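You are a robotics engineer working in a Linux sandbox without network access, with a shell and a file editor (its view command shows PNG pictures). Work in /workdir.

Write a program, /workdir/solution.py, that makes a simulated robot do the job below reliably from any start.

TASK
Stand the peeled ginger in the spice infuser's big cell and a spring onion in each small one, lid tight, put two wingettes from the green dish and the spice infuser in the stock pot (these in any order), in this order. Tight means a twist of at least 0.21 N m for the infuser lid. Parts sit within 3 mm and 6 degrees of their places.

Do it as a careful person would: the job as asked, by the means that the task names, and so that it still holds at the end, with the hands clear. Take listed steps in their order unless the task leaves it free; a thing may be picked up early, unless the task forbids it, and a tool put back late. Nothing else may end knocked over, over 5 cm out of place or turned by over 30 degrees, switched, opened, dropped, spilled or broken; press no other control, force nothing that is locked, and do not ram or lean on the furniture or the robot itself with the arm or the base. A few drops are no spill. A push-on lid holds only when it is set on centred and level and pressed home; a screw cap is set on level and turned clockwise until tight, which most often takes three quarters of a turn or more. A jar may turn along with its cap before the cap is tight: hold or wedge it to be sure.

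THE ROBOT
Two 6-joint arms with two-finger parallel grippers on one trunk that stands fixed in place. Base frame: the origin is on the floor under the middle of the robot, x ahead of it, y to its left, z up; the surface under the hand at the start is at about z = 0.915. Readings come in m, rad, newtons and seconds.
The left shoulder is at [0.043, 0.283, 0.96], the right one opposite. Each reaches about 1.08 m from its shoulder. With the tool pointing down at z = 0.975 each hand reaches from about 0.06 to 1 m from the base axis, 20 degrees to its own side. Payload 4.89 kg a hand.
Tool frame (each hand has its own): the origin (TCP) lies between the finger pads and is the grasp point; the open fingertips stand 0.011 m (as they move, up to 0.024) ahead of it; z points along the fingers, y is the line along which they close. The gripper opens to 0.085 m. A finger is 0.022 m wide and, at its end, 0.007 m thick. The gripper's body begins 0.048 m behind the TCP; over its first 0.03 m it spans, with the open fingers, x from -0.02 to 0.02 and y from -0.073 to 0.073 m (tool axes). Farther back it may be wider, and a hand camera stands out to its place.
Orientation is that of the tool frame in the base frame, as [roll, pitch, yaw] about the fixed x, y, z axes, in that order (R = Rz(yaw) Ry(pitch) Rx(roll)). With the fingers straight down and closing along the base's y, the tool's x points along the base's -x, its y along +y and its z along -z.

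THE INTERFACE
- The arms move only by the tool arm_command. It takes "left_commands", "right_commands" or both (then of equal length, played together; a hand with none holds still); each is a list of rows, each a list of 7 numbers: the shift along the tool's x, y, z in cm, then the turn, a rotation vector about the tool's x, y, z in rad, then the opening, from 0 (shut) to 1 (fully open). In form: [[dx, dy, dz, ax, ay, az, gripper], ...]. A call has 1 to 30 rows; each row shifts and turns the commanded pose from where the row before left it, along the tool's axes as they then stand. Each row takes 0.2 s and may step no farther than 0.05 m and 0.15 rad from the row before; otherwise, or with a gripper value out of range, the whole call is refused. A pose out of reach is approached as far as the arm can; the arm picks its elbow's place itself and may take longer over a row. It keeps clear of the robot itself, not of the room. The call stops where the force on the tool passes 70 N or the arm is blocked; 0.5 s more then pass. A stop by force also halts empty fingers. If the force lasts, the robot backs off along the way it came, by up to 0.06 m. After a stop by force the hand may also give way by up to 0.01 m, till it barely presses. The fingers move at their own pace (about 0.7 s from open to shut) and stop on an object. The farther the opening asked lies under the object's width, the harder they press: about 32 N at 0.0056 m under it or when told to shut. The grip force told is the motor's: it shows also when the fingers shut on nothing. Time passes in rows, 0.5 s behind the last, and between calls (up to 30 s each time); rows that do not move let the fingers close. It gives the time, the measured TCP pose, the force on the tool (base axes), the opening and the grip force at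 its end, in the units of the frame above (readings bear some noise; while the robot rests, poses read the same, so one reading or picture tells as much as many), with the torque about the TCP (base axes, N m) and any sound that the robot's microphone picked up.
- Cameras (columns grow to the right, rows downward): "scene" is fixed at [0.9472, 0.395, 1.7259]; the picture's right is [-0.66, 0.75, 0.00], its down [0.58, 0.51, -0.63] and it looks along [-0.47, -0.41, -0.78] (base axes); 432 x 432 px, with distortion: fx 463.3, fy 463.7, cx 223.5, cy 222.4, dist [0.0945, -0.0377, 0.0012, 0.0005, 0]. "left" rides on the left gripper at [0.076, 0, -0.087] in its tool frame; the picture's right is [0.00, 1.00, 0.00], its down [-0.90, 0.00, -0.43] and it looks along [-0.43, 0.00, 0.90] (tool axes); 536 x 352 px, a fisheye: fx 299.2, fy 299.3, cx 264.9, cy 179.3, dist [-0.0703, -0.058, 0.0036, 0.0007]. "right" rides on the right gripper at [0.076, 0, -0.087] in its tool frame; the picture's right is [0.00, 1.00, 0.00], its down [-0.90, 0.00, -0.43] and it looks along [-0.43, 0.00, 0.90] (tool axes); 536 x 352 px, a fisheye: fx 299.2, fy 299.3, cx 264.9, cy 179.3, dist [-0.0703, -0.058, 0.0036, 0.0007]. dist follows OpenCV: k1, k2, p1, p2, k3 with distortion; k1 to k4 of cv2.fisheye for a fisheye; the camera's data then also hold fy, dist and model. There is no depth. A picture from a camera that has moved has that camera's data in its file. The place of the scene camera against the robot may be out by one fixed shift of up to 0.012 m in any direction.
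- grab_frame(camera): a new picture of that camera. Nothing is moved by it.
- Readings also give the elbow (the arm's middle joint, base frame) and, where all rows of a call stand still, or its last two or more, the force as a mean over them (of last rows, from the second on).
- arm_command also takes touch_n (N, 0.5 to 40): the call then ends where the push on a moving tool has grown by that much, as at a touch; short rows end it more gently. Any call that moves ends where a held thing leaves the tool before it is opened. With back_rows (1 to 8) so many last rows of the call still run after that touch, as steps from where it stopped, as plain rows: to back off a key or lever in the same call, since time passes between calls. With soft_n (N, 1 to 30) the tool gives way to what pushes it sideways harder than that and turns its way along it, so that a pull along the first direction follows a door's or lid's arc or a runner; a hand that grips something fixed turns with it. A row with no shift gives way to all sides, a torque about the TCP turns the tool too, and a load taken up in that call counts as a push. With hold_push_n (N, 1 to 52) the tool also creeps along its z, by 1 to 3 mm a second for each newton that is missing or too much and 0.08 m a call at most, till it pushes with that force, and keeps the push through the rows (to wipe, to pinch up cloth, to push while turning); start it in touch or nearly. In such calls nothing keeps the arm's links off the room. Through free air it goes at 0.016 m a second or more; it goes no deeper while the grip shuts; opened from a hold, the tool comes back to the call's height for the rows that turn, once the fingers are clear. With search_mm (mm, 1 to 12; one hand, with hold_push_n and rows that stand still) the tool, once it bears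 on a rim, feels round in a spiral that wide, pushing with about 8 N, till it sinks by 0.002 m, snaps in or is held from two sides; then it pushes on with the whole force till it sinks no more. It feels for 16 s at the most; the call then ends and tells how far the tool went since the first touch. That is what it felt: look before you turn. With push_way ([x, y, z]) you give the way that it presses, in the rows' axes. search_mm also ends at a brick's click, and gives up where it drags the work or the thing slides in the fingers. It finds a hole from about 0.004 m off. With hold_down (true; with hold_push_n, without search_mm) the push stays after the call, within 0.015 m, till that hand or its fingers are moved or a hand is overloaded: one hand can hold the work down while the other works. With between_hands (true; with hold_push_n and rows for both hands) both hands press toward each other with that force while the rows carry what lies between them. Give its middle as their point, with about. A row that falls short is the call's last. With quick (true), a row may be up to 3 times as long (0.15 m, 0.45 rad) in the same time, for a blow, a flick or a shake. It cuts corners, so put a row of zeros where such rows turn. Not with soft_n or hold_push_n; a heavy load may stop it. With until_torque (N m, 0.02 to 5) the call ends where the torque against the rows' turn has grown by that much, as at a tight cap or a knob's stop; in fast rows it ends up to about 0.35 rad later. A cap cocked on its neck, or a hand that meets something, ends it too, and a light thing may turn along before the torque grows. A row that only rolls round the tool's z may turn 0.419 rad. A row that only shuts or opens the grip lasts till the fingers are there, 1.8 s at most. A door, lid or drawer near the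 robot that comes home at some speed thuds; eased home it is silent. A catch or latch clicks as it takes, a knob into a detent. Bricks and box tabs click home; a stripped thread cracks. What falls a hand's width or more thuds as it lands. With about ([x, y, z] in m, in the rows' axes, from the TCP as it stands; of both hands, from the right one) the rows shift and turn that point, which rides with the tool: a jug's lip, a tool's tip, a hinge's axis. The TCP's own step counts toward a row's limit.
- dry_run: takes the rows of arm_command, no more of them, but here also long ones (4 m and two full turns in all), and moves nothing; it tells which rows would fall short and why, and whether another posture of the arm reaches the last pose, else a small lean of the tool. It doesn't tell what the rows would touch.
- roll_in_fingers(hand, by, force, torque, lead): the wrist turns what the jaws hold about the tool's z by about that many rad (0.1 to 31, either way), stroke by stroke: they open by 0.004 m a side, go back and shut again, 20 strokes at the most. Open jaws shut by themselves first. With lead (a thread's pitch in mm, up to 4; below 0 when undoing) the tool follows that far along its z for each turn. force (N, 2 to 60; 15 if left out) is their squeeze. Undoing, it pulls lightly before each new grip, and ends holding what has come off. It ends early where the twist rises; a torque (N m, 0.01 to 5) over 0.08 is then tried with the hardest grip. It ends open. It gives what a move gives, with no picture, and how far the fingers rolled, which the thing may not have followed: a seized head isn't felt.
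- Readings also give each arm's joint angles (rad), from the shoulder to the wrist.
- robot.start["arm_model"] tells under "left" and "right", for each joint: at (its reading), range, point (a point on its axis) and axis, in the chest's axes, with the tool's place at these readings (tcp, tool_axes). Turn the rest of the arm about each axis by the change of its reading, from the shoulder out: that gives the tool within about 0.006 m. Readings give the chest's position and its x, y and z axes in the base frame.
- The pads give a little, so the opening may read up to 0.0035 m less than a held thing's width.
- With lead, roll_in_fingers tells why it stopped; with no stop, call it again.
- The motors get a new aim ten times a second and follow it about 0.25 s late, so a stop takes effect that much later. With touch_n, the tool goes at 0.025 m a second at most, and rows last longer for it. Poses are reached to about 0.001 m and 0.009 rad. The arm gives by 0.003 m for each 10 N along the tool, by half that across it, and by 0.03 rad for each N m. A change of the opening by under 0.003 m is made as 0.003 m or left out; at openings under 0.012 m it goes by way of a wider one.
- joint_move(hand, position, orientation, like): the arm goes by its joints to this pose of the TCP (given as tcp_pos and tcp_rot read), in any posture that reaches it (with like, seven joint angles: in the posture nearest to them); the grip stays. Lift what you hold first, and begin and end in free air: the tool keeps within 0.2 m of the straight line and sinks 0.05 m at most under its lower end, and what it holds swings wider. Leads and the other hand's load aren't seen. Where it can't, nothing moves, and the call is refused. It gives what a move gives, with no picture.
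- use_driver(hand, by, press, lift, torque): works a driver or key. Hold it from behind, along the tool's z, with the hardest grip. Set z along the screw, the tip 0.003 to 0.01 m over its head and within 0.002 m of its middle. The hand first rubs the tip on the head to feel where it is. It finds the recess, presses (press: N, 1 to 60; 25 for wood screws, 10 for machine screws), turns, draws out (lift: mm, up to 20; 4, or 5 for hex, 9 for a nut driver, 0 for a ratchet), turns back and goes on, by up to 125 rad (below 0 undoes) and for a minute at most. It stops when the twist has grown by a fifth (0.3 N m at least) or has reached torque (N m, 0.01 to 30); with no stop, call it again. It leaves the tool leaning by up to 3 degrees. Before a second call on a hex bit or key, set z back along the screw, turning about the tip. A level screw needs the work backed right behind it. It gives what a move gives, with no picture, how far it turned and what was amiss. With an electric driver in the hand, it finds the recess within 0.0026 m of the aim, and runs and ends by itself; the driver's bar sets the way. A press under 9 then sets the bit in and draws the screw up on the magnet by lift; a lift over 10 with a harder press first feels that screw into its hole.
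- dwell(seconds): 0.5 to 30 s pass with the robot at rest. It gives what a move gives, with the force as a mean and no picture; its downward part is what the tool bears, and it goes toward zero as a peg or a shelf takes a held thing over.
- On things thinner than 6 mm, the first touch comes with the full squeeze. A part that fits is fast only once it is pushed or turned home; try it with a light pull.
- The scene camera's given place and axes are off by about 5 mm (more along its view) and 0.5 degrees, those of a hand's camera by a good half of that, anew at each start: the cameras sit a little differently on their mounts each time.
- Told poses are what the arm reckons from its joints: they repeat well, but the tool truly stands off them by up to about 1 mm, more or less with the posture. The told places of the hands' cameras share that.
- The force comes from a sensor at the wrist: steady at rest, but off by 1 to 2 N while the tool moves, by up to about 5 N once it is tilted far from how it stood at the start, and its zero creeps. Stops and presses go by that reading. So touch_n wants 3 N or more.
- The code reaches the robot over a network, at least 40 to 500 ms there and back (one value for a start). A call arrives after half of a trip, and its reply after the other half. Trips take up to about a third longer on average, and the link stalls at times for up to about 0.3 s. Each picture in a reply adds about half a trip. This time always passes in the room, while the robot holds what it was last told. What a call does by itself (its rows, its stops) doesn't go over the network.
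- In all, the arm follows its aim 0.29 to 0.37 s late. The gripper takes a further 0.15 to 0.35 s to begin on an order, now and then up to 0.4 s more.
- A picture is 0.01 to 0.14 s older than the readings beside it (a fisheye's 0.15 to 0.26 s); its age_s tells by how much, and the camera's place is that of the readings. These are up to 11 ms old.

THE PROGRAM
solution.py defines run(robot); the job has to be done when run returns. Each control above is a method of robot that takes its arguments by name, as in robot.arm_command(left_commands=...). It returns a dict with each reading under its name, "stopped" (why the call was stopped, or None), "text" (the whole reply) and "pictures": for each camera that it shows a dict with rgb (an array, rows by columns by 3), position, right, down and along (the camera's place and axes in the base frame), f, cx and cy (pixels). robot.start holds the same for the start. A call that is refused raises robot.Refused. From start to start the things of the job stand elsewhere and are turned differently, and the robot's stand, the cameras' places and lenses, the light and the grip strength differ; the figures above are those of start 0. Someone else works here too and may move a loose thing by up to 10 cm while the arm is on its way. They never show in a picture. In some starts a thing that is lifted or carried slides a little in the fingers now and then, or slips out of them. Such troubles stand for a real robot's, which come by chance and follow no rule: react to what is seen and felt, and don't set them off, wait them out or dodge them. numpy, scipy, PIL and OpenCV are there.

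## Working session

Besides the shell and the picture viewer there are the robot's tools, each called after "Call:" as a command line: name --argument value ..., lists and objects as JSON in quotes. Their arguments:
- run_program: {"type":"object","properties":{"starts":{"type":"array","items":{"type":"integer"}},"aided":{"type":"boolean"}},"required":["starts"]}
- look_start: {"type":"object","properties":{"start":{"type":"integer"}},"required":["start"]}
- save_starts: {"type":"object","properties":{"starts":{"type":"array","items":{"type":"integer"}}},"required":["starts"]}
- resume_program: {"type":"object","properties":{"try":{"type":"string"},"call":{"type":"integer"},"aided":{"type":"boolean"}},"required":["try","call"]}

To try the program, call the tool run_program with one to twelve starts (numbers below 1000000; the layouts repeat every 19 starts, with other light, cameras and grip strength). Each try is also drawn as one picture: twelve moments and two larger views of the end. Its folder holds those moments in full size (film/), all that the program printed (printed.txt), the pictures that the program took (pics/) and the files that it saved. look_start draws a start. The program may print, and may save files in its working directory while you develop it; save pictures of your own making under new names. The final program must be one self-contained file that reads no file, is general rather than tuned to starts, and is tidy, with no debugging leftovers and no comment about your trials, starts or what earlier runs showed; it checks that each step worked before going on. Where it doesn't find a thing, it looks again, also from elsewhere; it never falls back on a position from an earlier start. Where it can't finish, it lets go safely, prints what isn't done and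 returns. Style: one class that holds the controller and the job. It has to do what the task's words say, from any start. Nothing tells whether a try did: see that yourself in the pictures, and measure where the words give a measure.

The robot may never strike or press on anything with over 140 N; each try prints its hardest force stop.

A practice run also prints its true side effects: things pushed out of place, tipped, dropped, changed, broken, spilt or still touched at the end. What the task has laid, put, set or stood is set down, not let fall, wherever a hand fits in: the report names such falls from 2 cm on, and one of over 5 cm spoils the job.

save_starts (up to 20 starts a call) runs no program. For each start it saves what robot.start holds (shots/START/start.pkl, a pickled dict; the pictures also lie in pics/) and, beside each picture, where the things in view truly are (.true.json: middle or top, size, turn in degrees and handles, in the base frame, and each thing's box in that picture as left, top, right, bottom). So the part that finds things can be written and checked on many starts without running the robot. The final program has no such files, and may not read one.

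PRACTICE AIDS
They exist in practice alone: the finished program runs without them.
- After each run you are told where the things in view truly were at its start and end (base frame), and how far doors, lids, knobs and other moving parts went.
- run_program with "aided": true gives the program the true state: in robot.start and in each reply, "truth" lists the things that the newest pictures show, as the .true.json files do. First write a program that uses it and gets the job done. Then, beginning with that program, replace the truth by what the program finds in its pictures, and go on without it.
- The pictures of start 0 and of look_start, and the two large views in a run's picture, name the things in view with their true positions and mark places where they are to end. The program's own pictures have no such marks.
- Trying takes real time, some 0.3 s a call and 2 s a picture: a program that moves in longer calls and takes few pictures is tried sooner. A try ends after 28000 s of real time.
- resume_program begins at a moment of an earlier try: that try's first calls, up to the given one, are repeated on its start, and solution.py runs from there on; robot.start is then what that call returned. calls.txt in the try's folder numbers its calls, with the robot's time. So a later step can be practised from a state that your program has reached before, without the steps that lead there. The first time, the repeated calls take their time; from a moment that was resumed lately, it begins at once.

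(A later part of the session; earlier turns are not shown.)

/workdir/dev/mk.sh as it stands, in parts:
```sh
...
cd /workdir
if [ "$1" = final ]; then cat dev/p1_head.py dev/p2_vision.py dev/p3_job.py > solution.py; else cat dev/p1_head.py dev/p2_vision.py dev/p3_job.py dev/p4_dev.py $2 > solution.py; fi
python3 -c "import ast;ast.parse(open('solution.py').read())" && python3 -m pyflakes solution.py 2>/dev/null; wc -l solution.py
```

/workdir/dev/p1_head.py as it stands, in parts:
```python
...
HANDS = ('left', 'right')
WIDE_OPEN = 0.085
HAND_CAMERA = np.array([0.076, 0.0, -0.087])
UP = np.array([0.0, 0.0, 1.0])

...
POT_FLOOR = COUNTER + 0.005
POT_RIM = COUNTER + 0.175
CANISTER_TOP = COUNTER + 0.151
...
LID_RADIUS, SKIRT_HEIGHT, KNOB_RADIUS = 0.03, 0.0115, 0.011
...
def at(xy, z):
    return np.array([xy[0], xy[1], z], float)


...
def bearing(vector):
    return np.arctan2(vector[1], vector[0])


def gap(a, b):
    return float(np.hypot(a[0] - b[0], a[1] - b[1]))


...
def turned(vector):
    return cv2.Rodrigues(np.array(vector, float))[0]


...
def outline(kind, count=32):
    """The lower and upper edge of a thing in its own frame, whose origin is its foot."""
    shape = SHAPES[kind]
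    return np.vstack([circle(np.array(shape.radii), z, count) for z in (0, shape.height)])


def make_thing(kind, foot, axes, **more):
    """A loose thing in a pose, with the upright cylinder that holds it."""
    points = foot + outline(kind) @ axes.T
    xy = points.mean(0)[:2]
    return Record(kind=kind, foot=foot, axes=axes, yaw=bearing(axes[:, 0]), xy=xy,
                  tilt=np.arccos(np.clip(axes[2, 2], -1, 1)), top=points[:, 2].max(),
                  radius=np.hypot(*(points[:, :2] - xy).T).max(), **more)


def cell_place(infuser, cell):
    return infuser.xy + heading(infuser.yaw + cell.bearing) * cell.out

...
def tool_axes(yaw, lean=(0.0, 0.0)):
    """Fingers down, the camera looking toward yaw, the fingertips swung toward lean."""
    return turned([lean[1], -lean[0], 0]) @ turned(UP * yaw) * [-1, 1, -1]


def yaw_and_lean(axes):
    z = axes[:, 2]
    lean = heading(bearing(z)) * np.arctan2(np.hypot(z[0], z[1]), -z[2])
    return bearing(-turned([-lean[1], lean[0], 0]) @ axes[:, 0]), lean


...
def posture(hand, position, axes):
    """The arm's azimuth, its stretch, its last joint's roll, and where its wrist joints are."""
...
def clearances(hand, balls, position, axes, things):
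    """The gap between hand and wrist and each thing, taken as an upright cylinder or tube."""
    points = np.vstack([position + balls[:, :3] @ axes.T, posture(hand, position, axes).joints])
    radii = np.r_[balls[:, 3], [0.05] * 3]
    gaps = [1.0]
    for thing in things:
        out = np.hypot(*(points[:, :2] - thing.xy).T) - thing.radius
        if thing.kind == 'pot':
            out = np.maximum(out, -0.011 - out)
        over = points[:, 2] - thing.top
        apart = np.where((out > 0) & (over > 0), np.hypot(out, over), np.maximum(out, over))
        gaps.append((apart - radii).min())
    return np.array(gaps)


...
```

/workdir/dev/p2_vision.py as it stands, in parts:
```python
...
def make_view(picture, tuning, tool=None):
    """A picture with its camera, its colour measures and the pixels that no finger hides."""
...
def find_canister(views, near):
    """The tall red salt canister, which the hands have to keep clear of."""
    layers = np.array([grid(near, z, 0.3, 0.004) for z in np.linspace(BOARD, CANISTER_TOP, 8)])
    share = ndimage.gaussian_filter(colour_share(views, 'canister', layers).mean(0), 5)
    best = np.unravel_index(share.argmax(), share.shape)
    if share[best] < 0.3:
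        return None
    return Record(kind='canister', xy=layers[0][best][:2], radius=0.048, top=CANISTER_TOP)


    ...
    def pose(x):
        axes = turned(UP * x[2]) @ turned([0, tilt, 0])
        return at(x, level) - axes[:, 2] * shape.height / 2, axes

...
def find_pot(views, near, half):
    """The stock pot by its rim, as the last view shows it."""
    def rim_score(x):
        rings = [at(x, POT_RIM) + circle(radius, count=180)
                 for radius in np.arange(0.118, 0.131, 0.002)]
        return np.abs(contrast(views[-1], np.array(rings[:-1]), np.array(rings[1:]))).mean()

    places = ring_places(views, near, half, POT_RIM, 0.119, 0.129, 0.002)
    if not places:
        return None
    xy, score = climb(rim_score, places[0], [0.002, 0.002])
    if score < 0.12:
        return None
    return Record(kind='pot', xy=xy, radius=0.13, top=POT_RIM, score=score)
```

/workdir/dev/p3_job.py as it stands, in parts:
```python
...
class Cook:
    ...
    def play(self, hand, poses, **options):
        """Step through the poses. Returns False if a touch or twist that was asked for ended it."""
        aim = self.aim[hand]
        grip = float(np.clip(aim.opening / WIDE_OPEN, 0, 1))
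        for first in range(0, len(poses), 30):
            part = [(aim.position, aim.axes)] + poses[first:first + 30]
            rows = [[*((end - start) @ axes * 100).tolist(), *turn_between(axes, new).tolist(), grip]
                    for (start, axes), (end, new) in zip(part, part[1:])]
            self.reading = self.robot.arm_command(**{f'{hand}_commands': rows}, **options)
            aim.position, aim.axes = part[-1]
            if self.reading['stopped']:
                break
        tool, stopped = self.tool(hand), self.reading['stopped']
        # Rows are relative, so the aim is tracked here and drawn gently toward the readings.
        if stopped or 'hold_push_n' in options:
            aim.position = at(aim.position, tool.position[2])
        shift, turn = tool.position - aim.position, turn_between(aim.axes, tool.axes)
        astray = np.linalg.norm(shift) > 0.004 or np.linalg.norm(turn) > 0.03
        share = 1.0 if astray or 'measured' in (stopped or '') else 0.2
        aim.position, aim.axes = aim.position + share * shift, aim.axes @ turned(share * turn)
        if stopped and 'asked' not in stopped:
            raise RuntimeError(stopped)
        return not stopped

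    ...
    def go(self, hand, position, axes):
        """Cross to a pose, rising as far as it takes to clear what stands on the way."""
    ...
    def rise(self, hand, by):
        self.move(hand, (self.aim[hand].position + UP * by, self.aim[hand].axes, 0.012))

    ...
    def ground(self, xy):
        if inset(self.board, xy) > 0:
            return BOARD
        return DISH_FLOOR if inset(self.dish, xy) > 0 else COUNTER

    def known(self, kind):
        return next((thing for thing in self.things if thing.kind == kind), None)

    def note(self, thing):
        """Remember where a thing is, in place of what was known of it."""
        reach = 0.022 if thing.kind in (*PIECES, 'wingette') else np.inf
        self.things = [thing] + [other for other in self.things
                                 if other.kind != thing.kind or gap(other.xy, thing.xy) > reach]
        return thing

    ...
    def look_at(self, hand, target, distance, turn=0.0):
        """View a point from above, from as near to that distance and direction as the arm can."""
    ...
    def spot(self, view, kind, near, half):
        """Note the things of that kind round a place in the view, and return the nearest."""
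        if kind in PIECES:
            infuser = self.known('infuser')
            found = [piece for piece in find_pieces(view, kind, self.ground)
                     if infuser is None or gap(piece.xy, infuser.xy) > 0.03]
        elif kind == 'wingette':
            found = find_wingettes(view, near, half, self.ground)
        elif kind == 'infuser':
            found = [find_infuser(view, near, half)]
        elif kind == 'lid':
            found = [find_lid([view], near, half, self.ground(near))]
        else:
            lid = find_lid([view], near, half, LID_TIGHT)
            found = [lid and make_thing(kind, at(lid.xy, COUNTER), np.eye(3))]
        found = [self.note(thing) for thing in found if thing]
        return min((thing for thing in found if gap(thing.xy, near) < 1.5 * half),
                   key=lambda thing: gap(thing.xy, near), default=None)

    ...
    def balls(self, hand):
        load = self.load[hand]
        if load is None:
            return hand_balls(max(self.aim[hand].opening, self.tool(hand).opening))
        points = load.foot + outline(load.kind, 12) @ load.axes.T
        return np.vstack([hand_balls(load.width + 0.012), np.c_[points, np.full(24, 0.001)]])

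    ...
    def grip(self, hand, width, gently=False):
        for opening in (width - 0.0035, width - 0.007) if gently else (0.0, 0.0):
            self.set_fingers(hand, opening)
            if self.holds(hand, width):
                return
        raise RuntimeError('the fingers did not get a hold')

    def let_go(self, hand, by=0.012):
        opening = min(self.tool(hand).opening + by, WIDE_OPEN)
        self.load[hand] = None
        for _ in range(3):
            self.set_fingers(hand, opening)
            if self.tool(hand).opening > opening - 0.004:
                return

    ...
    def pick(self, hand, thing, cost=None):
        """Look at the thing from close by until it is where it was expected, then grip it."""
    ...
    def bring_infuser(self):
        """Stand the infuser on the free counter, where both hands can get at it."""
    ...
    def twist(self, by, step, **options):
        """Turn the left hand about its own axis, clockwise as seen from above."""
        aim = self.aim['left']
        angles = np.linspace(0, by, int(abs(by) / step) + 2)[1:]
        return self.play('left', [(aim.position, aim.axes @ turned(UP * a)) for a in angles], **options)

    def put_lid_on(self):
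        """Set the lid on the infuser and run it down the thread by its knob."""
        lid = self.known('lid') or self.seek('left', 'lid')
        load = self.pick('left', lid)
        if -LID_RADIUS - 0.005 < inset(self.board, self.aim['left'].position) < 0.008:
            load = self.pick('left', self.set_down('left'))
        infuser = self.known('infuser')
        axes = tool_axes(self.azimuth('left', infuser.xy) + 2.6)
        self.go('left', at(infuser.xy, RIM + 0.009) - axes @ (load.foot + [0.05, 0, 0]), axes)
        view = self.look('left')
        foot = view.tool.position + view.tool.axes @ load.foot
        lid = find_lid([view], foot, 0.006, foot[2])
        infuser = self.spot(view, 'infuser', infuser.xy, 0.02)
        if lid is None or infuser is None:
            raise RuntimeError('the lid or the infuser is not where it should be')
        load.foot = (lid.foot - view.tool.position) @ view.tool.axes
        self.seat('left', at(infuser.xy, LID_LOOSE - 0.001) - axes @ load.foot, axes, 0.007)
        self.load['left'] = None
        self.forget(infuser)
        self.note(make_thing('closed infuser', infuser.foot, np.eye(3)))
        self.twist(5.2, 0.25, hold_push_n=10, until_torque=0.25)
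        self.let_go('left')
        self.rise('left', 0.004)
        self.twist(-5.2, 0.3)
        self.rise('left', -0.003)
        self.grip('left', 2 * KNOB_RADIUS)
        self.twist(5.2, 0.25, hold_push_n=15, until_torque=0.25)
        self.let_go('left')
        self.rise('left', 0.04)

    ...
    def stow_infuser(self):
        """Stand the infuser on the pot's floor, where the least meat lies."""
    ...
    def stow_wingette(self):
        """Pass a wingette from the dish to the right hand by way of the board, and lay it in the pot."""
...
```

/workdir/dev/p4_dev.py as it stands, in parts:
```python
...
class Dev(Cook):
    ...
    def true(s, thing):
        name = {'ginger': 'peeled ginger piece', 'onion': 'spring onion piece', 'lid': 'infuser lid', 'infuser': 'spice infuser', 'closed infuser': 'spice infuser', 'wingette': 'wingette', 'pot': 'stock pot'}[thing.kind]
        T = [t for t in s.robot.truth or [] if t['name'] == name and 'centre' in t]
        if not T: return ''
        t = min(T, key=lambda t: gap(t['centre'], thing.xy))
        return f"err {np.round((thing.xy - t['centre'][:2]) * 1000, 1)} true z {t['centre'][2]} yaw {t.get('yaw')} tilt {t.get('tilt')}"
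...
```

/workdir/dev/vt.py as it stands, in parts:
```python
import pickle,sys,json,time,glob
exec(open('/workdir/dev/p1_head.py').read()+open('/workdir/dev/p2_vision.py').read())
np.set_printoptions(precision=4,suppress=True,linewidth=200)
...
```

```bash
cd /workdir; head -135 runs/013_start2/printed.txt | cut -c1-230 | grep -v set_fingers
```

```text
[0 0s] STEP survey
[3 6s] STEP <lambda>
[11 22s] mount left [-2.8113 -1.4494  0.7848  1.1557 -1.8782  2.9647] cast [ 0.1387 -0.0894] [('pot', array([ 0.6903, -0.2605])), ('canister', array([0.7893, 0.0152]))] [0.5543 0.1133] [0.7133 0.1712] [0.3743 0.    ]
[11 22s] STEP bring_infuser
[13 26s]   spot ginger (array([0.5927, 0.0903]), 'yaw', -1, 'tilt', 0.0, {'misfit': 0.0003}, 'err [-0.3  1.3] true z 0.947 yaw -1.0 tilt 0')
[13 26s]   spot onion (array([0.5138, 0.0925]), 'yaw', 40, 'tilt', 0.0, {'misfit': 0.0008}, 'err [-1.2 -0.5] true z 0.947 yaw -91.0 tilt 0')
[13 26s]   spot lid (array([0.5398, 0.1473]), 'yaw', 0, 'tilt', 0.0, {'score': 0.5688}, 'err [0.8 1.3] true z 0.937 yaw 91.0 tilt 0')
[15 29s]   spot infuser (array([0.6682, 0.027 ]), 'yaw', 166, 'tilt', 0.0, {'rim': 0.9777, 'dividers': 0.7079}, 'err [0.2 1. ] true z 0.945 yaw 166.0 tilt 0')
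        cells [None, None, None, None]
[15 29s]   choose plan_grasp left (array([0.6682, 0.027 , 0.9711]), (-0.2431119246674556, array([0., 0.])), 'cost', 0.28, 'gap', 0.0312) 0.0s
[17 36s]   spot infuser (array([0.6691, 0.0271]), 'yaw', 166, 'tilt', 0.0, {'rim': 0.9561, 'dividers': 0.8873}, 'err [1.1 1.1] true z 0.945 yaw 166.0 tilt 0')
        cells [None, None, None, None]
[17 36s]   choose plan_grasp left (array([0.6691, 0.0271, 0.9711]), (-0.2500090176929455, array([0., 0.])), 'cost', 0.0, 'gap', 0.0303) 0.0s
[18 43s]      left ['move', 'lower'] 24 {'touch_n': 4} off [ 0.7 -0.3  0.8] z 0.9719 F [0.2, -0.2, 0.3] Mz 0.02 w 0.0784 0.0 
[19 46s]   choose set_down left (array([0.3743, 0.    , 0.9722]), (3.141592653589793, array([0., 0.])), 'cost', 0.28, 'gap', 0.0903) 0.0s
[22 58s]      left ['move', 'lower'] 14 {'touch_n': 3} off [ 0.2 -0.3  5.9] z 0.9721 F [0.0, 0.1, 0.4] Mz 0.0 w 0.054 39.8  row 13 (left hand): the force on the tool changed by as much as 
[24 61s] STEP fill_infuser
[26 67s]   spot infuser (array([0.3762, 0.0005]), 'yaw', 0, 'tilt', 0.0, {'rim': 0.9741, 'dividers': 0.7205}, 'err [0.2 0.5] true z 0.945 yaw 0.0 tilt 0')
        cells [None, None, None, None]
[26 67s]   choose plan_grasp left (array([0.5927, 0.0903, 0.988 ]), (-1.594574559187552, array([0., 0.])), 'cost', 0.2, 'gap', 0.0281) 0.0s
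[28 72s]   spot ginger (array([0.5932, 0.0905]), 'yaw', 0, 'tilt', 0.0, {'misfit': 0.0005}, 'err [0.2 1.5] true z 0.947 yaw -1.0 tilt 0')
[28 72s]   choose plan_grasp left (array([0.5932, 0.0905, 0.988 ]), (-1.5725012343156817, array([0., 0.])), 'cost', 0.0, 'gap', 0.0285) 0.0s
[29 78s]      left ['move', 'lower'] 21 {'touch_n': 4} off [ 0.  -0.6 -0.1] z 0.9879 F [-0.4, 0.5, -0.3] Mz 0.01 w 0.04 0.0 
[32 84s]   spot infuser (array([ 0.3761, -0.    ]), 'yaw', 0, 'tilt', 0.0, {'rim': 0.8706, 'dividers': 0.8391}, 'err [ 0.1 -0. ] true z 0.945 yaw 0.0 tilt 0')
[32 84s]   seat foot [-1.4079 -0.2173 64.9   ]
[33 92s]      left ['move', 'seat'] 27 {'touch_n': 3} off [ 0.2 -0.1  1.1] z 1.0011 F [0.0, 0.3, -0.1] Mz 0.01 w 0.0156 11.9 
[37 99s]   spot infuser (array([0.3761, 0.0006]), 'yaw', 0, 'tilt', 0.0, {'rim': 0.9815, 'dividers': 0.7946}, 'err [0.1 0.6] true z 0.945 yaw 0.0 tilt 0')
        cells [(1.0, -2, 0.97), None, None, None]
[37 99s]   choose plan_grasp left (array([0.5781, 0.0364, 0.988 ]), (0.015186117871909943, array([0., 0.])), 'cost', 0.01, 'gap', 0.0488) 0.0s
[39 102s]   spot onion (array([0.5791, 0.0386]), 'yaw', 19, 'tilt', 0.0, {'misfit': 0.0005}, 'err [1.1 0.6] true z 0.947 yaw -91.0 tilt 0')
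[39 102s]   choose plan_grasp left (array([0.5791, 0.0386, 0.988 ]), (0.0686716908475063, array([0., 0.])), 'cost', 0.01, 'gap', 0.0474) 0.0s
[40 108s]      left ['move', 'lower'] 20 {'touch_n': 4} off [-0.1 -0.3  0.4] z 0.9884 F [-0.2, -0.1, 0.0] Mz 0.02 w 0.0376 0.0 
[43 114s]   spot infuser (array([0.3762, 0.0003]), 'yaw', -1, 'tilt', 0.0, {'rim': 0.9864, 'dividers': 0.8902}, 'err [0.2 0.3] true z 0.945 yaw 0.0 tilt 0')
[43 114s]   seat foot [ 1.7862 -0.6925 65.4   ]
[44 121s]      left ['move', 'seat'] 26 {'touch_n': 3} off [-0.2 -0.3  0. ] z 1.0 F [0.0, 0.7, 0.3] Mz 0.01 w 0.0128 11.6 
[48 127s]   spot infuser (array([0.3759, 0.0004]), 'yaw', 0, 'tilt', 0.0, {'rim': 0.9782, 'dividers': 0.7159}, 'err [-0.1  0.4] true z 0.945 yaw 0.0 tilt 0')
        cells [(1.3, -3, 0.93), (0.5, 0, 0.95), None, None]
[48 127s]   choose plan_grasp left (array([0.514, 0.044, 0.988]), (-0.044884922695703745, array([0., 0.])), 'cost', 0.0, 'gap', 0.0188) 0.0s
[50 130s]   spot onion (array([0.515 , 0.0439]), 'yaw', -19, 'tilt', 0.0, {'misfit': 0.0003}, 'err [1.  0.9] true z 0.947 yaw -91.0 tilt 0')
[50 130s]   choose plan_grasp left (array([0.515 , 0.0439, 0.988 ]), (-1.1085257542083427, array([0., 0.])), 'cost', 0.14, 'gap', 0.0267) 0.0s
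[52 134s]   spot onion (array([0.5146, 0.0418]), 'yaw', 76, 'tilt', 0.0, {'misfit': 0.0005}, 'err [ 0.6 -1.2] true z 0.947 yaw -91.0 tilt 0')
[52 134s]   choose plan_grasp left (array([0.5146, 0.0418, 0.988 ]), (-1.2952101537638703, array([0., 0.])), 'cost', 0.03, 'gap', 0.0316) 0.0s
[53 140s]      left ['move', 'lower'] 20 {'touch_n': 4} off [0.2 0.1 0.1] z 0.9881 F [-0.3, -0.3, 0.2] Mz 0.01 w 0.0372 0.0 
[56 146s]   spot infuser (array([0.3758, 0.0003]), 'yaw', 1, 'tilt', 0.0, {'rim': 0.9785, 'dividers': 0.6739}, 'err [-0.2  0.3] true z 0.945 yaw 0.0 tilt 0')
[56 146s]   seat foot [ 1.2855  0.0952 65.1   ]
[57 153s]      left ['move', 'seat'] 27 {'touch_n': 3} off [0.1 0.1 0.2] z 1.0002 F [0.4, -0.1, 0.2] Mz 0.01 w 0.0128 13.7 
[61 159s]   spot infuser (array([0.376 , 0.0004]), 'yaw', 0, 'tilt', 0.0, {'rim': 0.9756, 'dividers': 0.6907}, 'err [0.  0.4] true z 0.945 yaw 0.0 tilt 0')
        cells [(1.2, -3, 0.93), (0.3, 0, 0.96), (0.2, 0, 0.93), None]
[61 159s]   choose plan_grasp left (array([0.5157, 0.0936, 0.988 ]), (1.0146038407438118, array([0., 0.])), 'cost', 0.15, 'gap', 0.0247) 0.0s
[63 163s]   spot onion (array([0.5152, 0.0953]), 'yaw', 21, 'tilt', 0.0, {'misfit': 0.0008}, 'err [0.2 2.3] true z 0.947 yaw -91.0 tilt 0')
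[63 163s]   choose plan_grasp left (array([0.5152, 0.0953, 0.988 ]), (1.1441928200783782, array([0., 0.])), 'cost', 0.02, 'gap', 0.0259) 0.0s
[64 169s]      left ['move', 'lower'] 20 {'touch_n': 4} off [ 0.5 -0.5  0. ] z 0.988 F [-0.1, 0.1, 0.3] Mz 0.02 w 0.0372 0.1 
[67 174s]   spot infuser (array([0.3761, 0.0006]), 'yaw', 0, 'tilt', 0.0, {'rim': 0.9833, 'dividers': 0.8186}, 'err [0.1 0.6] true z 0.945 yaw 0.0 tilt 0')
[67 174s]   seat foot [ 0.4213  0.0562 64.9   ]
[68 181s]      left ['move', 'seat'] 27 {'touch_n': 3} off [-0.3 -0.6  0.5] z 1.0005 F [-0.5, -0.3, 0.1] Mz 0.0 w 0.0128 13.5 
[72 188s]   spot infuser (array([0.3763, 0.0005]), 'yaw', 0, 'tilt', 0.0, {'rim': 0.9741, 'dividers': 0.7054}, 'err [0.3 0.5] true z 0.945 yaw 0.0 tilt 0')
        cells [(1.0, -3, 0.97), (0.3, 0, 0.95), (0.2, 0, 0.94), (0.6, 0, 0.92)]
[72 188s] STEP put_lid_on
[72 188s]   choose plan_grasp left (array([0.5398, 0.1473, 0.9643]), (0.0, array([0., 0.])), 'cost', 0.01, 'gap', 0.1384) 0.0s
[74 192s]   spot lid (array([0.5376, 0.148 ]), 'yaw', 0, 'tilt', 0.0, {'score': 0.6093}, 'err [-1.4  2. ] true z 0.937 yaw 91.0 tilt 0')
[74 192s]   choose plan_grasp left (array([0.5376, 0.148 , 0.9643]), (0.0, array([0., 0.])), 'cost', 0.0, 'gap', 0.138) 0.0s
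[75 197s]      left ['move', 'lower'] 20 {'touch_n': 4} off [ 0.6 -0.4  0.1] z 0.9644 F [-0.2, 0.3, 0.3] Mz 0.01 w 0.046 0.0 
[78 205s]   spot infuser (array([0.3754, 0.0006]), 'yaw', 0, 'tilt', 0.0, {'rim': 0.7846, 'dividers': 0.8649}, 'err [-0.6  0.6] true z 0.945 yaw 0.0 tilt 0')
[78 205s]   seat foot [-1.1892 -0.8627 41.2971]
[79 212s]      left ['move', 'seat'] 23 {'touch_n': 3} off [ 0.3 -0.2  1.4] z 1.0107 F [-0.6, 0.4, 0.7] Mz 0.01 w 0.022 39.4  row 23 (left hand): the force on the tool changed by as much as 
[80 217s]      left ['twist', 'put_lid_on'] 21 {'hold_push_n': 10, 'until_torque': 0.25} off [ 0.6 -1.1 -1.7] z 1.009 F [-0.6, -1.7, 9.5] Mz 0.05 w 0.022 40.2 
[82 220s]      left ['move', 'rise'] 1 {} off [-0.  -0.2 -3.9] z 1.0091 F [0.2, 0.1, 0.5] Mz 0.01 w 0.0344 0.0 
[83 225s]    SHORT left [ 0.3757 -0.0012  1.0086] [ 0.3753 -0.0013  1.0122]
[84 226s]      left ['move', 'rise'] 1 {} off [ 0.4  0.2 -3. ] z 1.0055 F [-0.2, -0.3, 0.5] Mz 0.0 w 0.0344 0.1 
[86 233s]      left ['twist', 'put_lid_on'] 21 {'hold_push_n': 15, 'until_torque': 0.25} off [ 1.  -0.6 -3.4] z 1.004 F [-0.2, -0.2, 15.6] Mz 0.17 w 0.0216 39.7 
[88 237s]    SHORT left [ 0.3756 -0.0008  1.0373] [ 0.3759 -0.0014  1.044 ]
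[88 237s] STEP tighten
[90 241s]   spot closed infuser (array([ 0.3783, -0.0015]), 'yaw', 0, 'tilt', 0.0, {}, 'err [0.3 0.5] true z 0.945 yaw -75.0 tilt 0')
[94 257s]      right ['move', 'lower'] 23 {'touch_n': 7} off [-0.3  0.2  0.1] z 0.9494 F [1.2, -1.1, -1.3] Mz 0.16 w 0.0852 0.0 
[97 262s]   spot closed infuser (array([ 0.3789, -0.0011]), 'yaw', 0, 'tilt', 0.0, {}, 'err [0.9 0.9] true z 0.945 yaw -75.0 tilt 0')
[98 268s]      left ['move', 'lower'] 23 {'touch_n': 6} off [ 0.5  0.1 -0.4] z 0.9851 F [-0.2, -0.1, 0.3] Mz 0.0 w 0.0852 0.0 
[100 274s]      left ['twist', 'tighten'] 18 {'until_torque': 0.33} off [-0.8 -0.7  0.7] z 0.9863 F [-1.0, 1.7, 0.1] Mz -0.23 w 0.0608 39.4  row 7 (left hand): the torque grew by the amount asked; the comm
The lid bears a twist of 0.39 N m.
[107 292s] STEP <lambda>
[115 309s] mount right [-0.4354  1.8121 -0.6944 -2.5749 -2.765   0.3444] cast [0. 0.] [('closed infuser', array([ 0.3789, -0.0011])), ('pot', array([ 0.6903, -0.2605])), ('canister', array([0.7893, 0.0152]))] [0.5543 0.1133] [0.71
[115 309s] STEP stow_infuser
[117 314s]   choose stow_infuser right (array([ 0.6767, -0.2667,  1.0123]), (-2.0943951023931957, array([0., 0.])), 'cost', 0.08, 'gap', 0.0156) 0.0s
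[117 314s]   choose plan_grasp right (array([ 0.3789, -0.0011,  1.0073]), (-1.5707963267948968, array([0., 0.])), 'cost', 0.04, 'gap', 0.1926) 0.0s
[119 319s]   spot closed infuser (array([ 0.3792, -0.0026]), 'yaw', 0, 'tilt', 0.0, {}, 'err [ 1.2 -0.6] true z 0.945 yaw -76.0 tilt 0')
[119 319s]   choose plan_grasp right (array([ 0.3792, -0.0026,  1.0073]), (-1.5707963267948968, array([0., 0.])), 'cost', 0.0, 'gap', 0.1924) 0.0s
[120 324s]      right ['move', 'lower'] 20 {'touch_n': 4} off [ 0.2 -0.1  0.3] z 1.0076 F [0.4, -0.3, 0.5] Mz 0.01 w 0.0464 0.0 
[124 347s]      right ['move', 'lower'] 57 {'touch_n': 4} off [1.1 0.1 5.6] z 1.0129 F [-0.2, 0.3, 1.3] Mz 0.0 w 0.022 40.2  row 26 (right hand): the force on the tool changed by as much as
[126 353s] STEP stow_wingette
[129 361s]   spot wingette (array([0.7413, 0.1692]), 'yaw', -86, 'tilt', 0.0, {'score': 0.8857}, 'err [-0.7  1.2] true z 0.931 yaw -86.0 tilt 0')
[129 361s]   choose plan_grasp left None 0.3s
Trying again: the left hand cannot get at the wingette.
[131 365s]      left ['move', 'rise'] 1 {} off [-0.5 -0.4  1.6] z 1.0827 F [0.3, 0.4, 0.5] Mz 0.0 w 0.0852 0.0 
[133 368s]      right ['move', 'rise'] 1 {} off [ 0.5  0.3 -0.4] z 1.1594 F [0.9, -0.3, 0.5] Mz 0.02 w 0.0464 0.1 
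[134 369s]      right ['move', 'go'] 1 {} off [ 0.7  0.4 -0.6] z 1.1594 F [0.9, -0.3, 0.4] Mz 0.01 w 0.0464 0.1 
[134 369s]   choose plan_grasp left None 0.2s
Trying again: the left hand cannot get at the wingette.
[136 372s]      left ['move', 'rise'] 1 {} off [-0.3 -0.3  1. ] z 1.0827 F [0.4, 0.5, 0.6] Mz 0.0 w 0.0852 0.1 
[138 374s]      right ['move', 'rise'] 1 {} off [ 0.6 -0.2 -0.4] z 1.1594 F [0.8, -0.1, 0.3] Mz 0.01 w 0.0584 0.1 
[139 376s]      right ['move', 'go'] 1 {} off [ 0.  -0.5  0.3] z 1.1603 F [1.0, -0.5, 0.5] Mz 0.0 w 0.0584 0.1 
[139 376s]   choose plan_grasp left None 0.2s
Trying again: the left hand cannot get at the wingette.
[141 378s]      left ['move', 'rise'] 1 {} off [-0.2 -0.2  0.6] z 1.0827 F [0.2, 0.5, 0.7] Mz 0.01 w 0.0852 0.0 
[143 381s]      right ['move', 'rise'] 1 {} off [ 0.  -0.3  0.2] z 1.1603 F [0.9, -0.4, 0.5] Mz 0.02 w 0.0704 0.0 
[144 383s]      right ['move', 'go'] 1 {} off [ 0.  -0.5  0.3] z 1.1603 F [0.8, -0.4, 0.5] Mz 0.01 w 0.0704 0.0 
[144 383s]   choose plan_grasp left None 0.3s
Trying again: the left hand cannot get at the wingette.
[146 385s]      left ['move', 'rise'] 1 {} off [-0.1 -0.1  0.4] z 1.0827 F [0.2, 0.7, 0.5] Mz 0.01 w 0.0852 0.1 
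```

View /workdir/runs/013_start2/film.png

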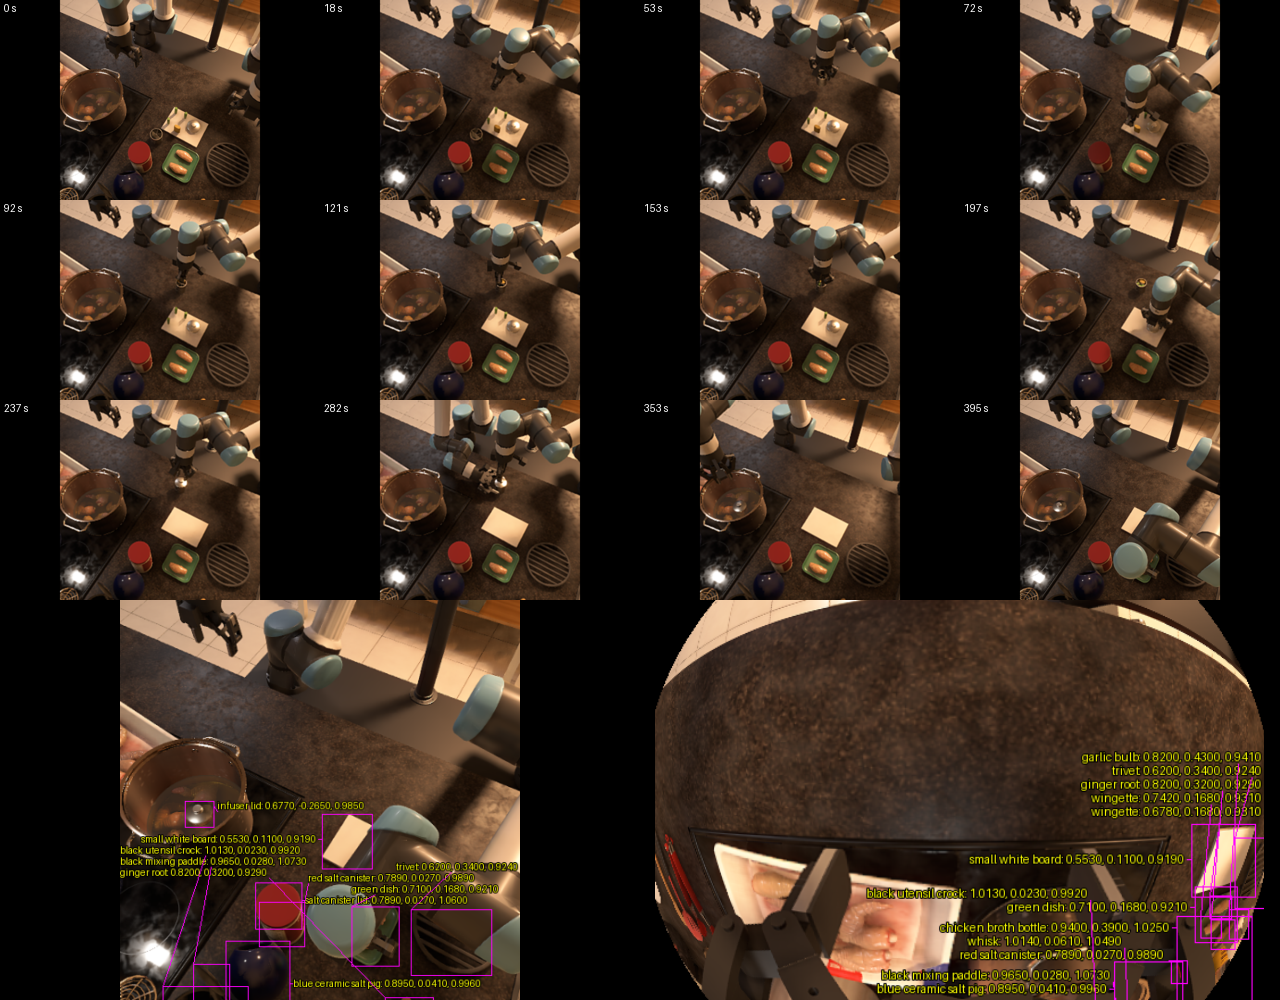

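```bash
cd /workdir && cat > dev/ed.py <<'EOF'
import re
class F:
    def __init__(s,n): s.p='/workdir/dev/'+{1:'p1_head.py',2:'p2_vision.py',3:'p3_job.py',4:'p4_dev.py'}[n]; s.s=open(s.p).read()
    def __enter__(s): return s
    def __exit__(s,t,*a):
        if t is None: open(s.p,'w').write(s.s)
    def rep(s,a,b,n=1):
        assert s.s.count(a)==n,(s.s.count(a),a); s.s=s.s.replace(a,b)
    def fn(s,name,new):
        m=re.search(r'^def '+name+r'\(.*?(?=^\n\n(def |# ---|class |\Z))',s.s,re.S|re.M)
        s.s=s.s[:m.start()]+(new.strip('\n')+'\n' if new else '')+s.s[m.end()+(0 if new else 2):]
    def me(s,name,new):
        m=re.search(r'^    def '+name+r'\(self.*?(?=^\n(    def |    # ---|\ndef ))',s.s,re.S|re.M)
        s.s=s.s[:m.start()]+(new.strip('\n')+'\n' if new else '')+s.s[m.end()+(0 if new else 1):]
EOF
python3 - <<'EOF'
exec(open('/workdir/dev/ed.py').read())
with F(1) as f:
    f.fn('make_thing','''
def make_thing(kind, foot, axes, **more):
    """A loose thing in a pose. Seen from above, it lies within radius of the line xy +- spine."""
    points = foot + outline(kind) @ axes.T
    xy = points.mean(0)[:2]
    ways = np.linalg.svd(points[:, :2] - xy, full_matrices=False)[2]
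    long, wide = ((points[:, :2] - xy) @ ways.T).max(0)
    return Record(kind=kind, foot=foot, axes=axes, yaw=bearing(axes[:, 0]), xy=xy,
                  tilt=np.arccos(np.clip(axes[2, 2], -1, 1)), top=points[:, 2].max(),
                  radius=wide, spine=ways[0] * (long - wide), **more)
''')
    f.rep('''        out = np.hypot(*(points[:, :2] - thing.xy).T) - thing.radius
''','''        offsets = points[:, :2] - thing.xy
        along = np.clip(offsets @ thing.spine / (thing.spine @ thing.spine + 1e-9), -1, 1)
        out = np.hypot(*(offsets - np.outer(along, thing.spine)).T) - thing.radius
''')
    f.rep('"""The gap between hand and wrist and each thing, taken as an upright cylinder or tube."""','"""The gap that the hand and the wrist keep from each thing; the pot is hollow."""')
with F(2) as f:
    f.rep("return Record(kind='canister', xy=layers[0][best][:2], radius=0.048, top=CANISTER_TOP)","return Record(kind='canister', xy=layers[0][best][:2], spine=np.zeros(2), radius=0.048,\n                  top=CANISTER_TOP)")
    f.rep("xy=xy, radius=0.13, top=POT_RIM, score=score)","xy=xy, spine=np.zeros(2), radius=0.13, top=POT_RIM, score=score)")
with F(3) as f:
    f.rep('''        if stopped or 'hold_push_n' in options:
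            aim.position = at(aim.position, tool.position[2])
''','''        if 'hold_push_n' in options:
            tool.position[2] -= ARM_GIVE * self.reading[f'{hand}_force'][2]
        if stopped or 'hold_push_n' in options:
            aim.position = at(aim.position, tool.position[2])
''')
    f.rep('''        self.twist(5.2, 0.25, hold_push_n=10, until_torque=0.25)
        self.let_go('left')
        self.rise('left', 0.004)
        self.twist(-5.2, 0.3)
        self.rise('left', -0.003)
        self.grip('left', 2 * KNOB_RADIUS)
        self.twist(5.2, 0.25, hold_push_n=15, until_torque=0.25)
        self.let_go('left')
''','''        self.twist(5.2, 0.25, hold_push_n=10, until_torque=0.25)
        self.rise('left', 10 * ARM_GIVE)
        self.let_go('left')
        self.twist(-5.2, 0.3)
        self.grip('left', 2 * KNOB_RADIUS)
        self.twist(4.4, 0.25, hold_push_n=12, until_torque=0.25)
        self.rise('left', 12 * ARM_GIVE)
        self.let_go('left')
''')
with F(1) as f:
    f.rep("WIDE_OPEN = 0.085\n","WIDE_OPEN = 0.085\nARM_GIVE = 0.0003  # per newton along the tool\n")
EOF
cat > dev/stub.py <<'EOF'
import sys,json,time,pickle,inspect
exec(open('/workdir/dev/p1_head.py').read()+open('/workdir/dev/p2_vision.py').read()+open('/workdir/dev/p3_job.py').read())
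np.set_printoptions(precision=3,suppress=True,linewidth=200,legacy='1.25')
S=pickle.load(open('/workdir/runs/013_start2/shots.pkl','rb'))
p=[p for p in S if 'view_pot' in p['tag']][0]
pv=make_view(p['pic'],Record(mount=p['mount'],cast=p['cast']),Record(**p['tool'])); ppot=find_pot([pv],(0.68,-0.267),0.05); HEAP=heap_in_pot(pv,ppot)
def heap_in_pot(view,pot): return lambda xy: HEAP(xy[...,:2]-pot.xy+ppot.xy)
def find_cast(*a): return 0
def layout(i):
    T=[t for j in (i,i+19) for c in ('scene','left','right') for t in json.load(open(f'/workdir/shots/{j}/pics/000_{c}.true.json'))['things'] if 'centre' in t]
    L={}
    for t in T:
        l=L.setdefault(t['name'],[])
        if all(gap(t['centre'],u['centre'])>0.01 for u in l): l.append(t)
    return L
def slab(xy,a,b): return Record(xy=np.array(xy[:2]),corners=np.float32(np.array(xy[:2])+np.array([[a,b],[-a,b],[-a,-b],[a,-b]])/2))
class Stub(Cook):
    def __init__(s,i):
        st=pickle.load(open(f'/workdir/shots/{i}/start.pkl','rb')); s.aim=None; super().__init__(Record(start=st,Refused=KeyError))
        L=layout(i); W=np.mean([t['centre'] for t in L['wingette']],0)[:2]
        pot=np.array(L['stock pot'][0]['centre'][:2]) if 'stock pot' in L else np.round((W-[0.03,0.433]-[0.68,-0.217])/0.05)*0.05+[0.68,-0.217]
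        s.dish=slab(W,0.135,0.125); s.board=slab(L['small white board'][0]['centre'] if 'small white board' in L else W-[0.15,0.043],0.13,0.18)
        s.things=[Record(kind='pot',xy=pot,spine=np.zeros(2),radius=0.13,top=POT_RIM),Record(kind='canister',xy=pot+[0.109,0.294],spine=np.zeros(2),radius=0.048,top=CANISTER_TOP)]
        for n,k in (('spice infuser','infuser'),('peeled ginger piece','ginger'),('spring onion piece','onion'),('infuser lid','lid'),('wingette','wingette')):
            for t in L[n]: s.note(make_thing(k,at(t['centre'],s.ground(t['centre'])),turned(UP*np.radians(t['yaw']))))
        s.bench=np.array([min(pot[0]-0.31,s.board.xy[0]-0.18),0.0]); s.rings=[]; s.last=None
    def tool(s,h): return s.aim[h] if s.aim else super().tool(h)
    def look(s,c): return None
    def forget(s,t): s.last=t; super().forget(t)
    def spot(s,v,kind,near,half):
        if s.last is not None and s.last.kind==kind and gap(s.last.xy,near)<1e-6: return s.note(s.last)
        return s.known(kind)
    def holds(s,*a): return True
    def view_pot(s):
        s.look_at('right', at(s.known('pot').xy, POT_FLOOR), 0.41); return None,s.known('pot')
    def play(s,h,poses,**o):
        fs=[f.function for f in inspect.stack()[2:5]]
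        st=[posture(h,*p) for p in poses]; m=max(a.stretch for a in st); r=max(abs(a.roll) for a in st)
        th=[t for t in s.things if not(fs[:2]==['lower','pick'] and t is s.last)]
        c=np.min([clearances(h,s.balls(h),*p,th) for p in poses],0)
        if m>0.808 or r>3.0 or min(a.stretch for a in st)<0.2: print('    REACH',h,fs,round(m,3),round(r,2))
        if c.min()<0.001: print('    CLEAR',h,fs,th[c.argmin()-1].kind,round(c.min(),4))
        s.aim[h].position,s.aim[h].axes=poses[-1]; return True
    def choose(s,h,options,ignore=None):
        t=time.time(); o=super().choose(h,options,ignore); f=inspect.stack()[1].function
        if o is None or (f!='look_at' and (o.cost>1 or 'stow' in f)):
            y,l=yaw_and_lean(o.axes) if o else (0,0)
            print('  ',f,h,ignore and ignore.kind,o and (o.positions[0][:2]-(s.known('pot').xy if 'stow' in f or 'pot' in f else 0),round(y,2),l,'cost',round(o.cost,2)),f'{time.time()-t:.1f}s')
        return o
if __name__=='__main__':
  for i in map(int,sys.argv[1:]):
    s=Stub(i); print(i,s.known('pot').xy)
    try:
        s.bring_infuser()
        for k in ('ginger','onion','onion','onion','lid'):
            s.pick('left',s.known(k)); s.go('left',at(s.bench,1.047),tool_axes(0)); s.load['left']=None
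        inf=s.known('infuser'); s.forget(inf); s.note(make_thing('closed infuser',inf.foot,np.eye(3)))
        s.stow_infuser(); s.stow_wingette(); s.stow_wingette()
    except RuntimeError as e: print('  FAIL',e)
EOF
(python3 dev/stub.py 0 1 2 3 4 5 6 7 8 > /tmp/s1 2>&1 & python3 dev/stub.py 9 10 11 12 13 14 15 16 17 18 >/tmp/s2 2>&1; wait; cat /tmp/s1 /tmp/s2 | sed 's/array//g' | grep -v "set_down left None (") | head -130
```

```text
0 [ 0.68  -0.217]
    CLEAR left ['set_fingers', 'grip', 'pick'] infuser -0.0239
    CLEAR left ['set_fingers', 'grip', 'pick'] ginger -0.0027
    CLEAR left ['set_fingers', 'grip', 'pick'] onion -0.0003
    CLEAR left ['set_fingers', 'grip', 'pick'] onion -0.0003
    CLEAR left ['set_fingers', 'grip', 'pick'] onion -0.0003
    CLEAR left ['set_fingers', 'grip', 'pick'] lid -0.0114
   stow_infuser right None (([-0.003,  0.003]), 2.62, ([0., 0.]), 'cost', 0.27) 0.0s
    CLEAR right ['set_fingers', 'grip', 'pick'] closed infuser -0.0114
    CLEAR left ['set_fingers', 'grip', 'pick'] wingette -0.0027
    CLEAR right ['set_fingers', 'grip', 'pick'] wingette -0.0027
   stow_wingette right None (([ 0.006, -0.067]), -1.05, ([-0.24, -0.12]), 'cost', 1.45) 19.3s
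    CLEAR left ['set_fingers', 'grip', 'pick'] wingette -0.0027
    CLEAR right ['set_fingers', 'grip', 'pick'] wingette -0.0027
   stow_wingette right None (([ 0.006, -0.067]), -1.05, ([-0.24, -0.12]), 'cost', 1.45) 17.1s
1 [ 0.73  -0.317]
    CLEAR left ['set_fingers', 'grip', 'pick'] infuser -0.0239
    CLEAR left ['set_fingers', 'grip', 'pick'] ginger -0.0027
    CLEAR left ['set_fingers', 'grip', 'pick'] onion -0.0003
    CLEAR left ['set_fingers', 'grip', 'pick'] onion -0.0003
    CLEAR left ['set_fingers', 'grip', 'pick'] onion -0.0003
    CLEAR left ['set_fingers', 'grip', 'pick'] lid -0.0114
   stow_infuser right None (([-0.003,  0.003]), 2.62, ([0., 0.]), 'cost', 0.27) 0.0s
    CLEAR right ['set_fingers', 'grip', 'pick'] closed infuser -0.0114
    CLEAR left ['set_fingers', 'grip', 'pick'] wingette -0.0027
    CLEAR right ['set_fingers', 'grip', 'pick'] wingette -0.0027
   stow_wingette right None (([ 0.006, -0.067]), -1.05, ([-0.24, -0.12]), 'cost', 1.4) 14.3s
    CLEAR left ['set_fingers', 'grip', 'pick'] wingette -0.0027
    CLEAR right ['set_fingers', 'grip', 'pick'] wingette -0.0027
   stow_wingette right None (([ 0.006, -0.067]), -1.05, ([-0.24, -0.12]), 'cost', 1.4) 12.6s
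2 [ 0.68  -0.267]
    CLEAR left ['set_fingers', 'grip', 'pick'] infuser -0.0239
    CLEAR left ['set_fingers', 'grip', 'pick'] ginger -0.0027
    CLEAR left ['set_fingers', 'grip', 'pick'] onion -0.0003
    CLEAR left ['set_fingers', 'grip', 'pick'] onion -0.0003
    CLEAR left ['set_fingers', 'grip', 'pick'] onion -0.0003
    CLEAR left ['set_fingers', 'grip', 'pick'] lid -0.0114
   stow_infuser right None (([-0.003,  0.003]), 1.57, ([0., 0.]), 'cost', 0.08) 0.0s
    CLEAR right ['set_fingers', 'grip', 'pick'] closed infuser -0.0114
    CLEAR left ['set_fingers', 'grip', 'pick'] wingette -0.0027
    CLEAR right ['set_fingers', 'grip', 'pick'] wingette -0.0027
   stow_wingette right None (([ 0.006, -0.067]), -1.05, ([-0.24, -0.12]), 'cost', 1.45) 16.8s
    CLEAR left ['set_fingers', 'grip', 'pick'] wingette -0.0027
    CLEAR right ['set_fingers', 'grip', 'pick'] wingette -0.0027
   stow_wingette right None (([ 0.006, -0.067]), -1.05, ([-0.24, -0.12]), 'cost', 1.45) 12.9s
3 [ 0.68  -0.167]
    CLEAR left ['set_fingers', 'grip', 'pick'] infuser -0.0239
    CLEAR left ['set_fingers', 'grip', 'pick'] ginger -0.0027
    CLEAR left ['set_fingers', 'grip', 'pick'] onion -0.0003
    CLEAR left ['set_fingers', 'grip', 'pick'] onion -0.0003
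    CLEAR left ['set_fingers', 'grip', 'pick'] onion -0.0003
    CLEAR left ['set_fingers', 'grip', 'pick'] lid -0.0114
   stow_infuser right None (([-0.003,  0.003]), 2.62, ([0., 0.]), 'cost', 0.27) 0.0s
    CLEAR right ['set_fingers', 'grip', 'pick'] closed infuser -0.0114
    CLEAR left ['set_fingers', 'grip', 'pick'] wingette -0.0027
    CLEAR right ['set_fingers', 'grip', 'pick'] wingette -0.0027
   stow_wingette right None (([ 0.006, -0.067]), -1.05, ([-0.24, -0.12]), 'cost', 1.45) 16.7s
    CLEAR left ['set_fingers', 'grip', 'pick'] wingette -0.0027
    CLEAR right ['set_fingers', 'grip', 'pick'] wingette -0.0027
   stow_wingette right None (([ 0.006, -0.067]), -1.05, ([-0.24, -0.12]), 'cost', 1.45) 17.2s
4 [ 0.68  -0.267]
    CLEAR left ['set_fingers', 'grip', 'pick'] infuser -0.0239
    CLEAR left ['set_fingers', 'grip', 'pick'] ginger -0.0027
    CLEAR left ['set_fingers', 'grip', 'pick'] onion -0.0003
    CLEAR left ['set_fingers', 'grip', 'pick'] onion -0.0003
    CLEAR left ['set_fingers', 'grip', 'pick'] onion -0.0003
    CLEAR left ['set_fingers', 'grip', 'pick'] lid -0.0114
   stow_infuser right None (([-0.003,  0.003]), 1.57, ([0., 0.]), 'cost', 0.08) 0.0s
    CLEAR right ['set_fingers', 'grip', 'pick'] closed infuser -0.0114
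    CLEAR left ['set_fingers', 'grip', 'pick'] wingette -0.0027
    CLEAR right ['set_fingers', 'grip', 'pick'] wingette -0.0027
   stow_wingette right None (([ 0.006, -0.067]), -1.05, ([-0.24, -0.12]), 'cost', 1.45) 18.8s
    CLEAR left ['set_fingers', 'grip', 'pick'] wingette -0.0027
    CLEAR right ['set_fingers', 'grip', 'pick'] wingette -0.0027
   stow_wingette right None (([ 0.006, -0.067]), -1.05, ([-0.24, -0.12]), 'cost', 1.45) 15.9s
5 [ 0.721 -0.254]
    CLEAR left ['set_fingers', 'grip', 'pick'] infuser -0.0238
    CLEAR left ['set_fingers', 'grip', 'pick'] ginger -0.0027
    CLEAR left ['set_fingers', 'grip', 'pick'] onion -0.0003
    CLEAR left ['set_fingers', 'grip', 'pick'] onion -0.0003
    CLEAR left ['set_fingers', 'grip', 'pick'] onion -0.0003
    CLEAR left ['set_fingers', 'grip', 'pick'] lid -0.0114
   stow_infuser right None (([-0.003,  0.003]), 2.62, ([0., 0.]), 'cost', 0.27) 0.0s
    CLEAR right ['set_fingers', 'grip', 'pick'] closed infuser -0.0114
    CLEAR left ['set_fingers', 'grip', 'pick'] wingette -0.0027
    CLEAR right ['set_fingers', 'grip', 'pick'] wingette -0.0027
   stow_wingette right None (([ 0.006, -0.067]), -1.05, ([-0.24, -0.12]), 'cost', 1.45) 18.2s
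    CLEAR left ['set_fingers', 'grip', 'pick'] wingette -0.0027
    CLEAR right ['set_fingers', 'grip', 'pick'] wingette -0.0027
   stow_wingette right None (([ 0.006, -0.067]), -1.05, ([-0.24, -0.12]), 'cost', 1.45) 17.4s
6 [ 0.83  -0.217]
    CLEAR left ['set_fingers', 'grip', 'pick'] infuser -0.0239
    CLEAR left ['set_fingers', 'grip', 'pick'] ginger -0.0027
    CLEAR left ['set_fingers', 'grip', 'pick'] onion -0.0003
    CLEAR left ['set_fingers', 'grip', 'pick'] onion -0.0003
    CLEAR left ['set_fingers', 'grip', 'pick'] onion -0.0003
    CLEAR left ['set_fingers', 'grip', 'pick'] lid -0.0114
   stow_infuser right None (([-0.005, -0.001]), -2.09, ([0.1  , 0.173]), 'cost', 1.21) 0.0s
   plan_grasp right closed infuser (([ 0.518, -0.004]), -2.09, ([0.1  , 0.173]), 'cost', 1.21) 0.0s
   plan_grasp right closed infuser (([ 0.518, -0.004]), -2.09, ([0.1  , 0.173]), 'cost', 1.2) 0.0s
    CLEAR right ['set_fingers', 'grip', 'pick'] closed infuser -0.0115
    CLEAR left ['set_fingers', 'grip', 'pick'] wingette -0.0027
    REACH right ['go', 'pick', 'stow_wingette'] 0.819 2.51
    CLEAR right ['set_fingers', 'grip', 'pick'] wingette -0.0027
   stow_wingette right None (([0.054, 0.038]), 1.05, ([ 0.24, -0.12]), 'cost', 1.41) 13.4s
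    REACH right ['go', 'lower_into_pot', 'stow_wingette'] 0.835 0.89
    REACH left ['go', 'pick', 'stow_wingette'] 0.822 1.33
    CLEAR left ['set_fingers', 'grip', 'pick'] wingette -0.0035
    REACH right ['go', 'pick', 'stow_wingette'] 0.819 2.51
    CLEAR right ['set_fingers', 'grip', 'pick'] wingette -0.0027
   stow_wingette right None (([0.054, 0.038]), 1.05, ([ 0.24, -0.12]), 'cost', 1.41) 10.6s
    REACH right ['go', 'lower_into_pot', 'stow_wingette'] 0.835 0.89
7 [ 0.78  -0.167]
    CLEAR left ['set_fingers', 'grip', 'pick'] infuser -0.0238
    CLEAR left ['set_fingers', 'grip', 'pick'] ginger -0.0027
    CLEAR left ['set_fingers', 'grip', 'pick'] onion -0.0003
    CLEAR left ['set_fingers', 'grip', 'pick'] onion -0.0003
    CLEAR left ['set_fingers', 'grip', 'pick'] onion -0.0003
    CLEAR left ['set_fingers', 'grip', 'pick'] lid -0.0114
   stow_infuser right None (([-0.003,  0.001]), -1.57, ([0. , 0.1]), 'cost', 0.62) 0.0s
    CLEAR right ['set_fingers', 'grip', 'pick'] closed infuser -0.0114
    CLEAR left ['set_fingers', 'grip', 'pick'] wingette -0.0027
    REACH right ['go', 'pick', 'stow_wingette'] 0.818 2.02
    CLEAR right ['set_fingers', 'grip', 'pick'] wingette -0.0027
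   stow_wingette right None (([0.054, 0.038]), 1.05, ([ 0.24, -0.12]), 'cost', 1.41) 14.8s
    REACH right ['go', 'lower_into_pot', 'stow_wingette'] 0.833 0.82
    CLEAR left ['set_fingers', 'grip', 'pick'] wingette -0.0027
    REACH right ['go', 'pick', 'stow_wingette'] 0.818 2.02
    CLEAR right ['set_fingers', 'grip', 'pick'] wingette -0.0027
   stow_wingette right None (([0.054, 0.038]), 1.05, ([ 0.24, -0.12]), 'cost', 1.41) 10.6s
```

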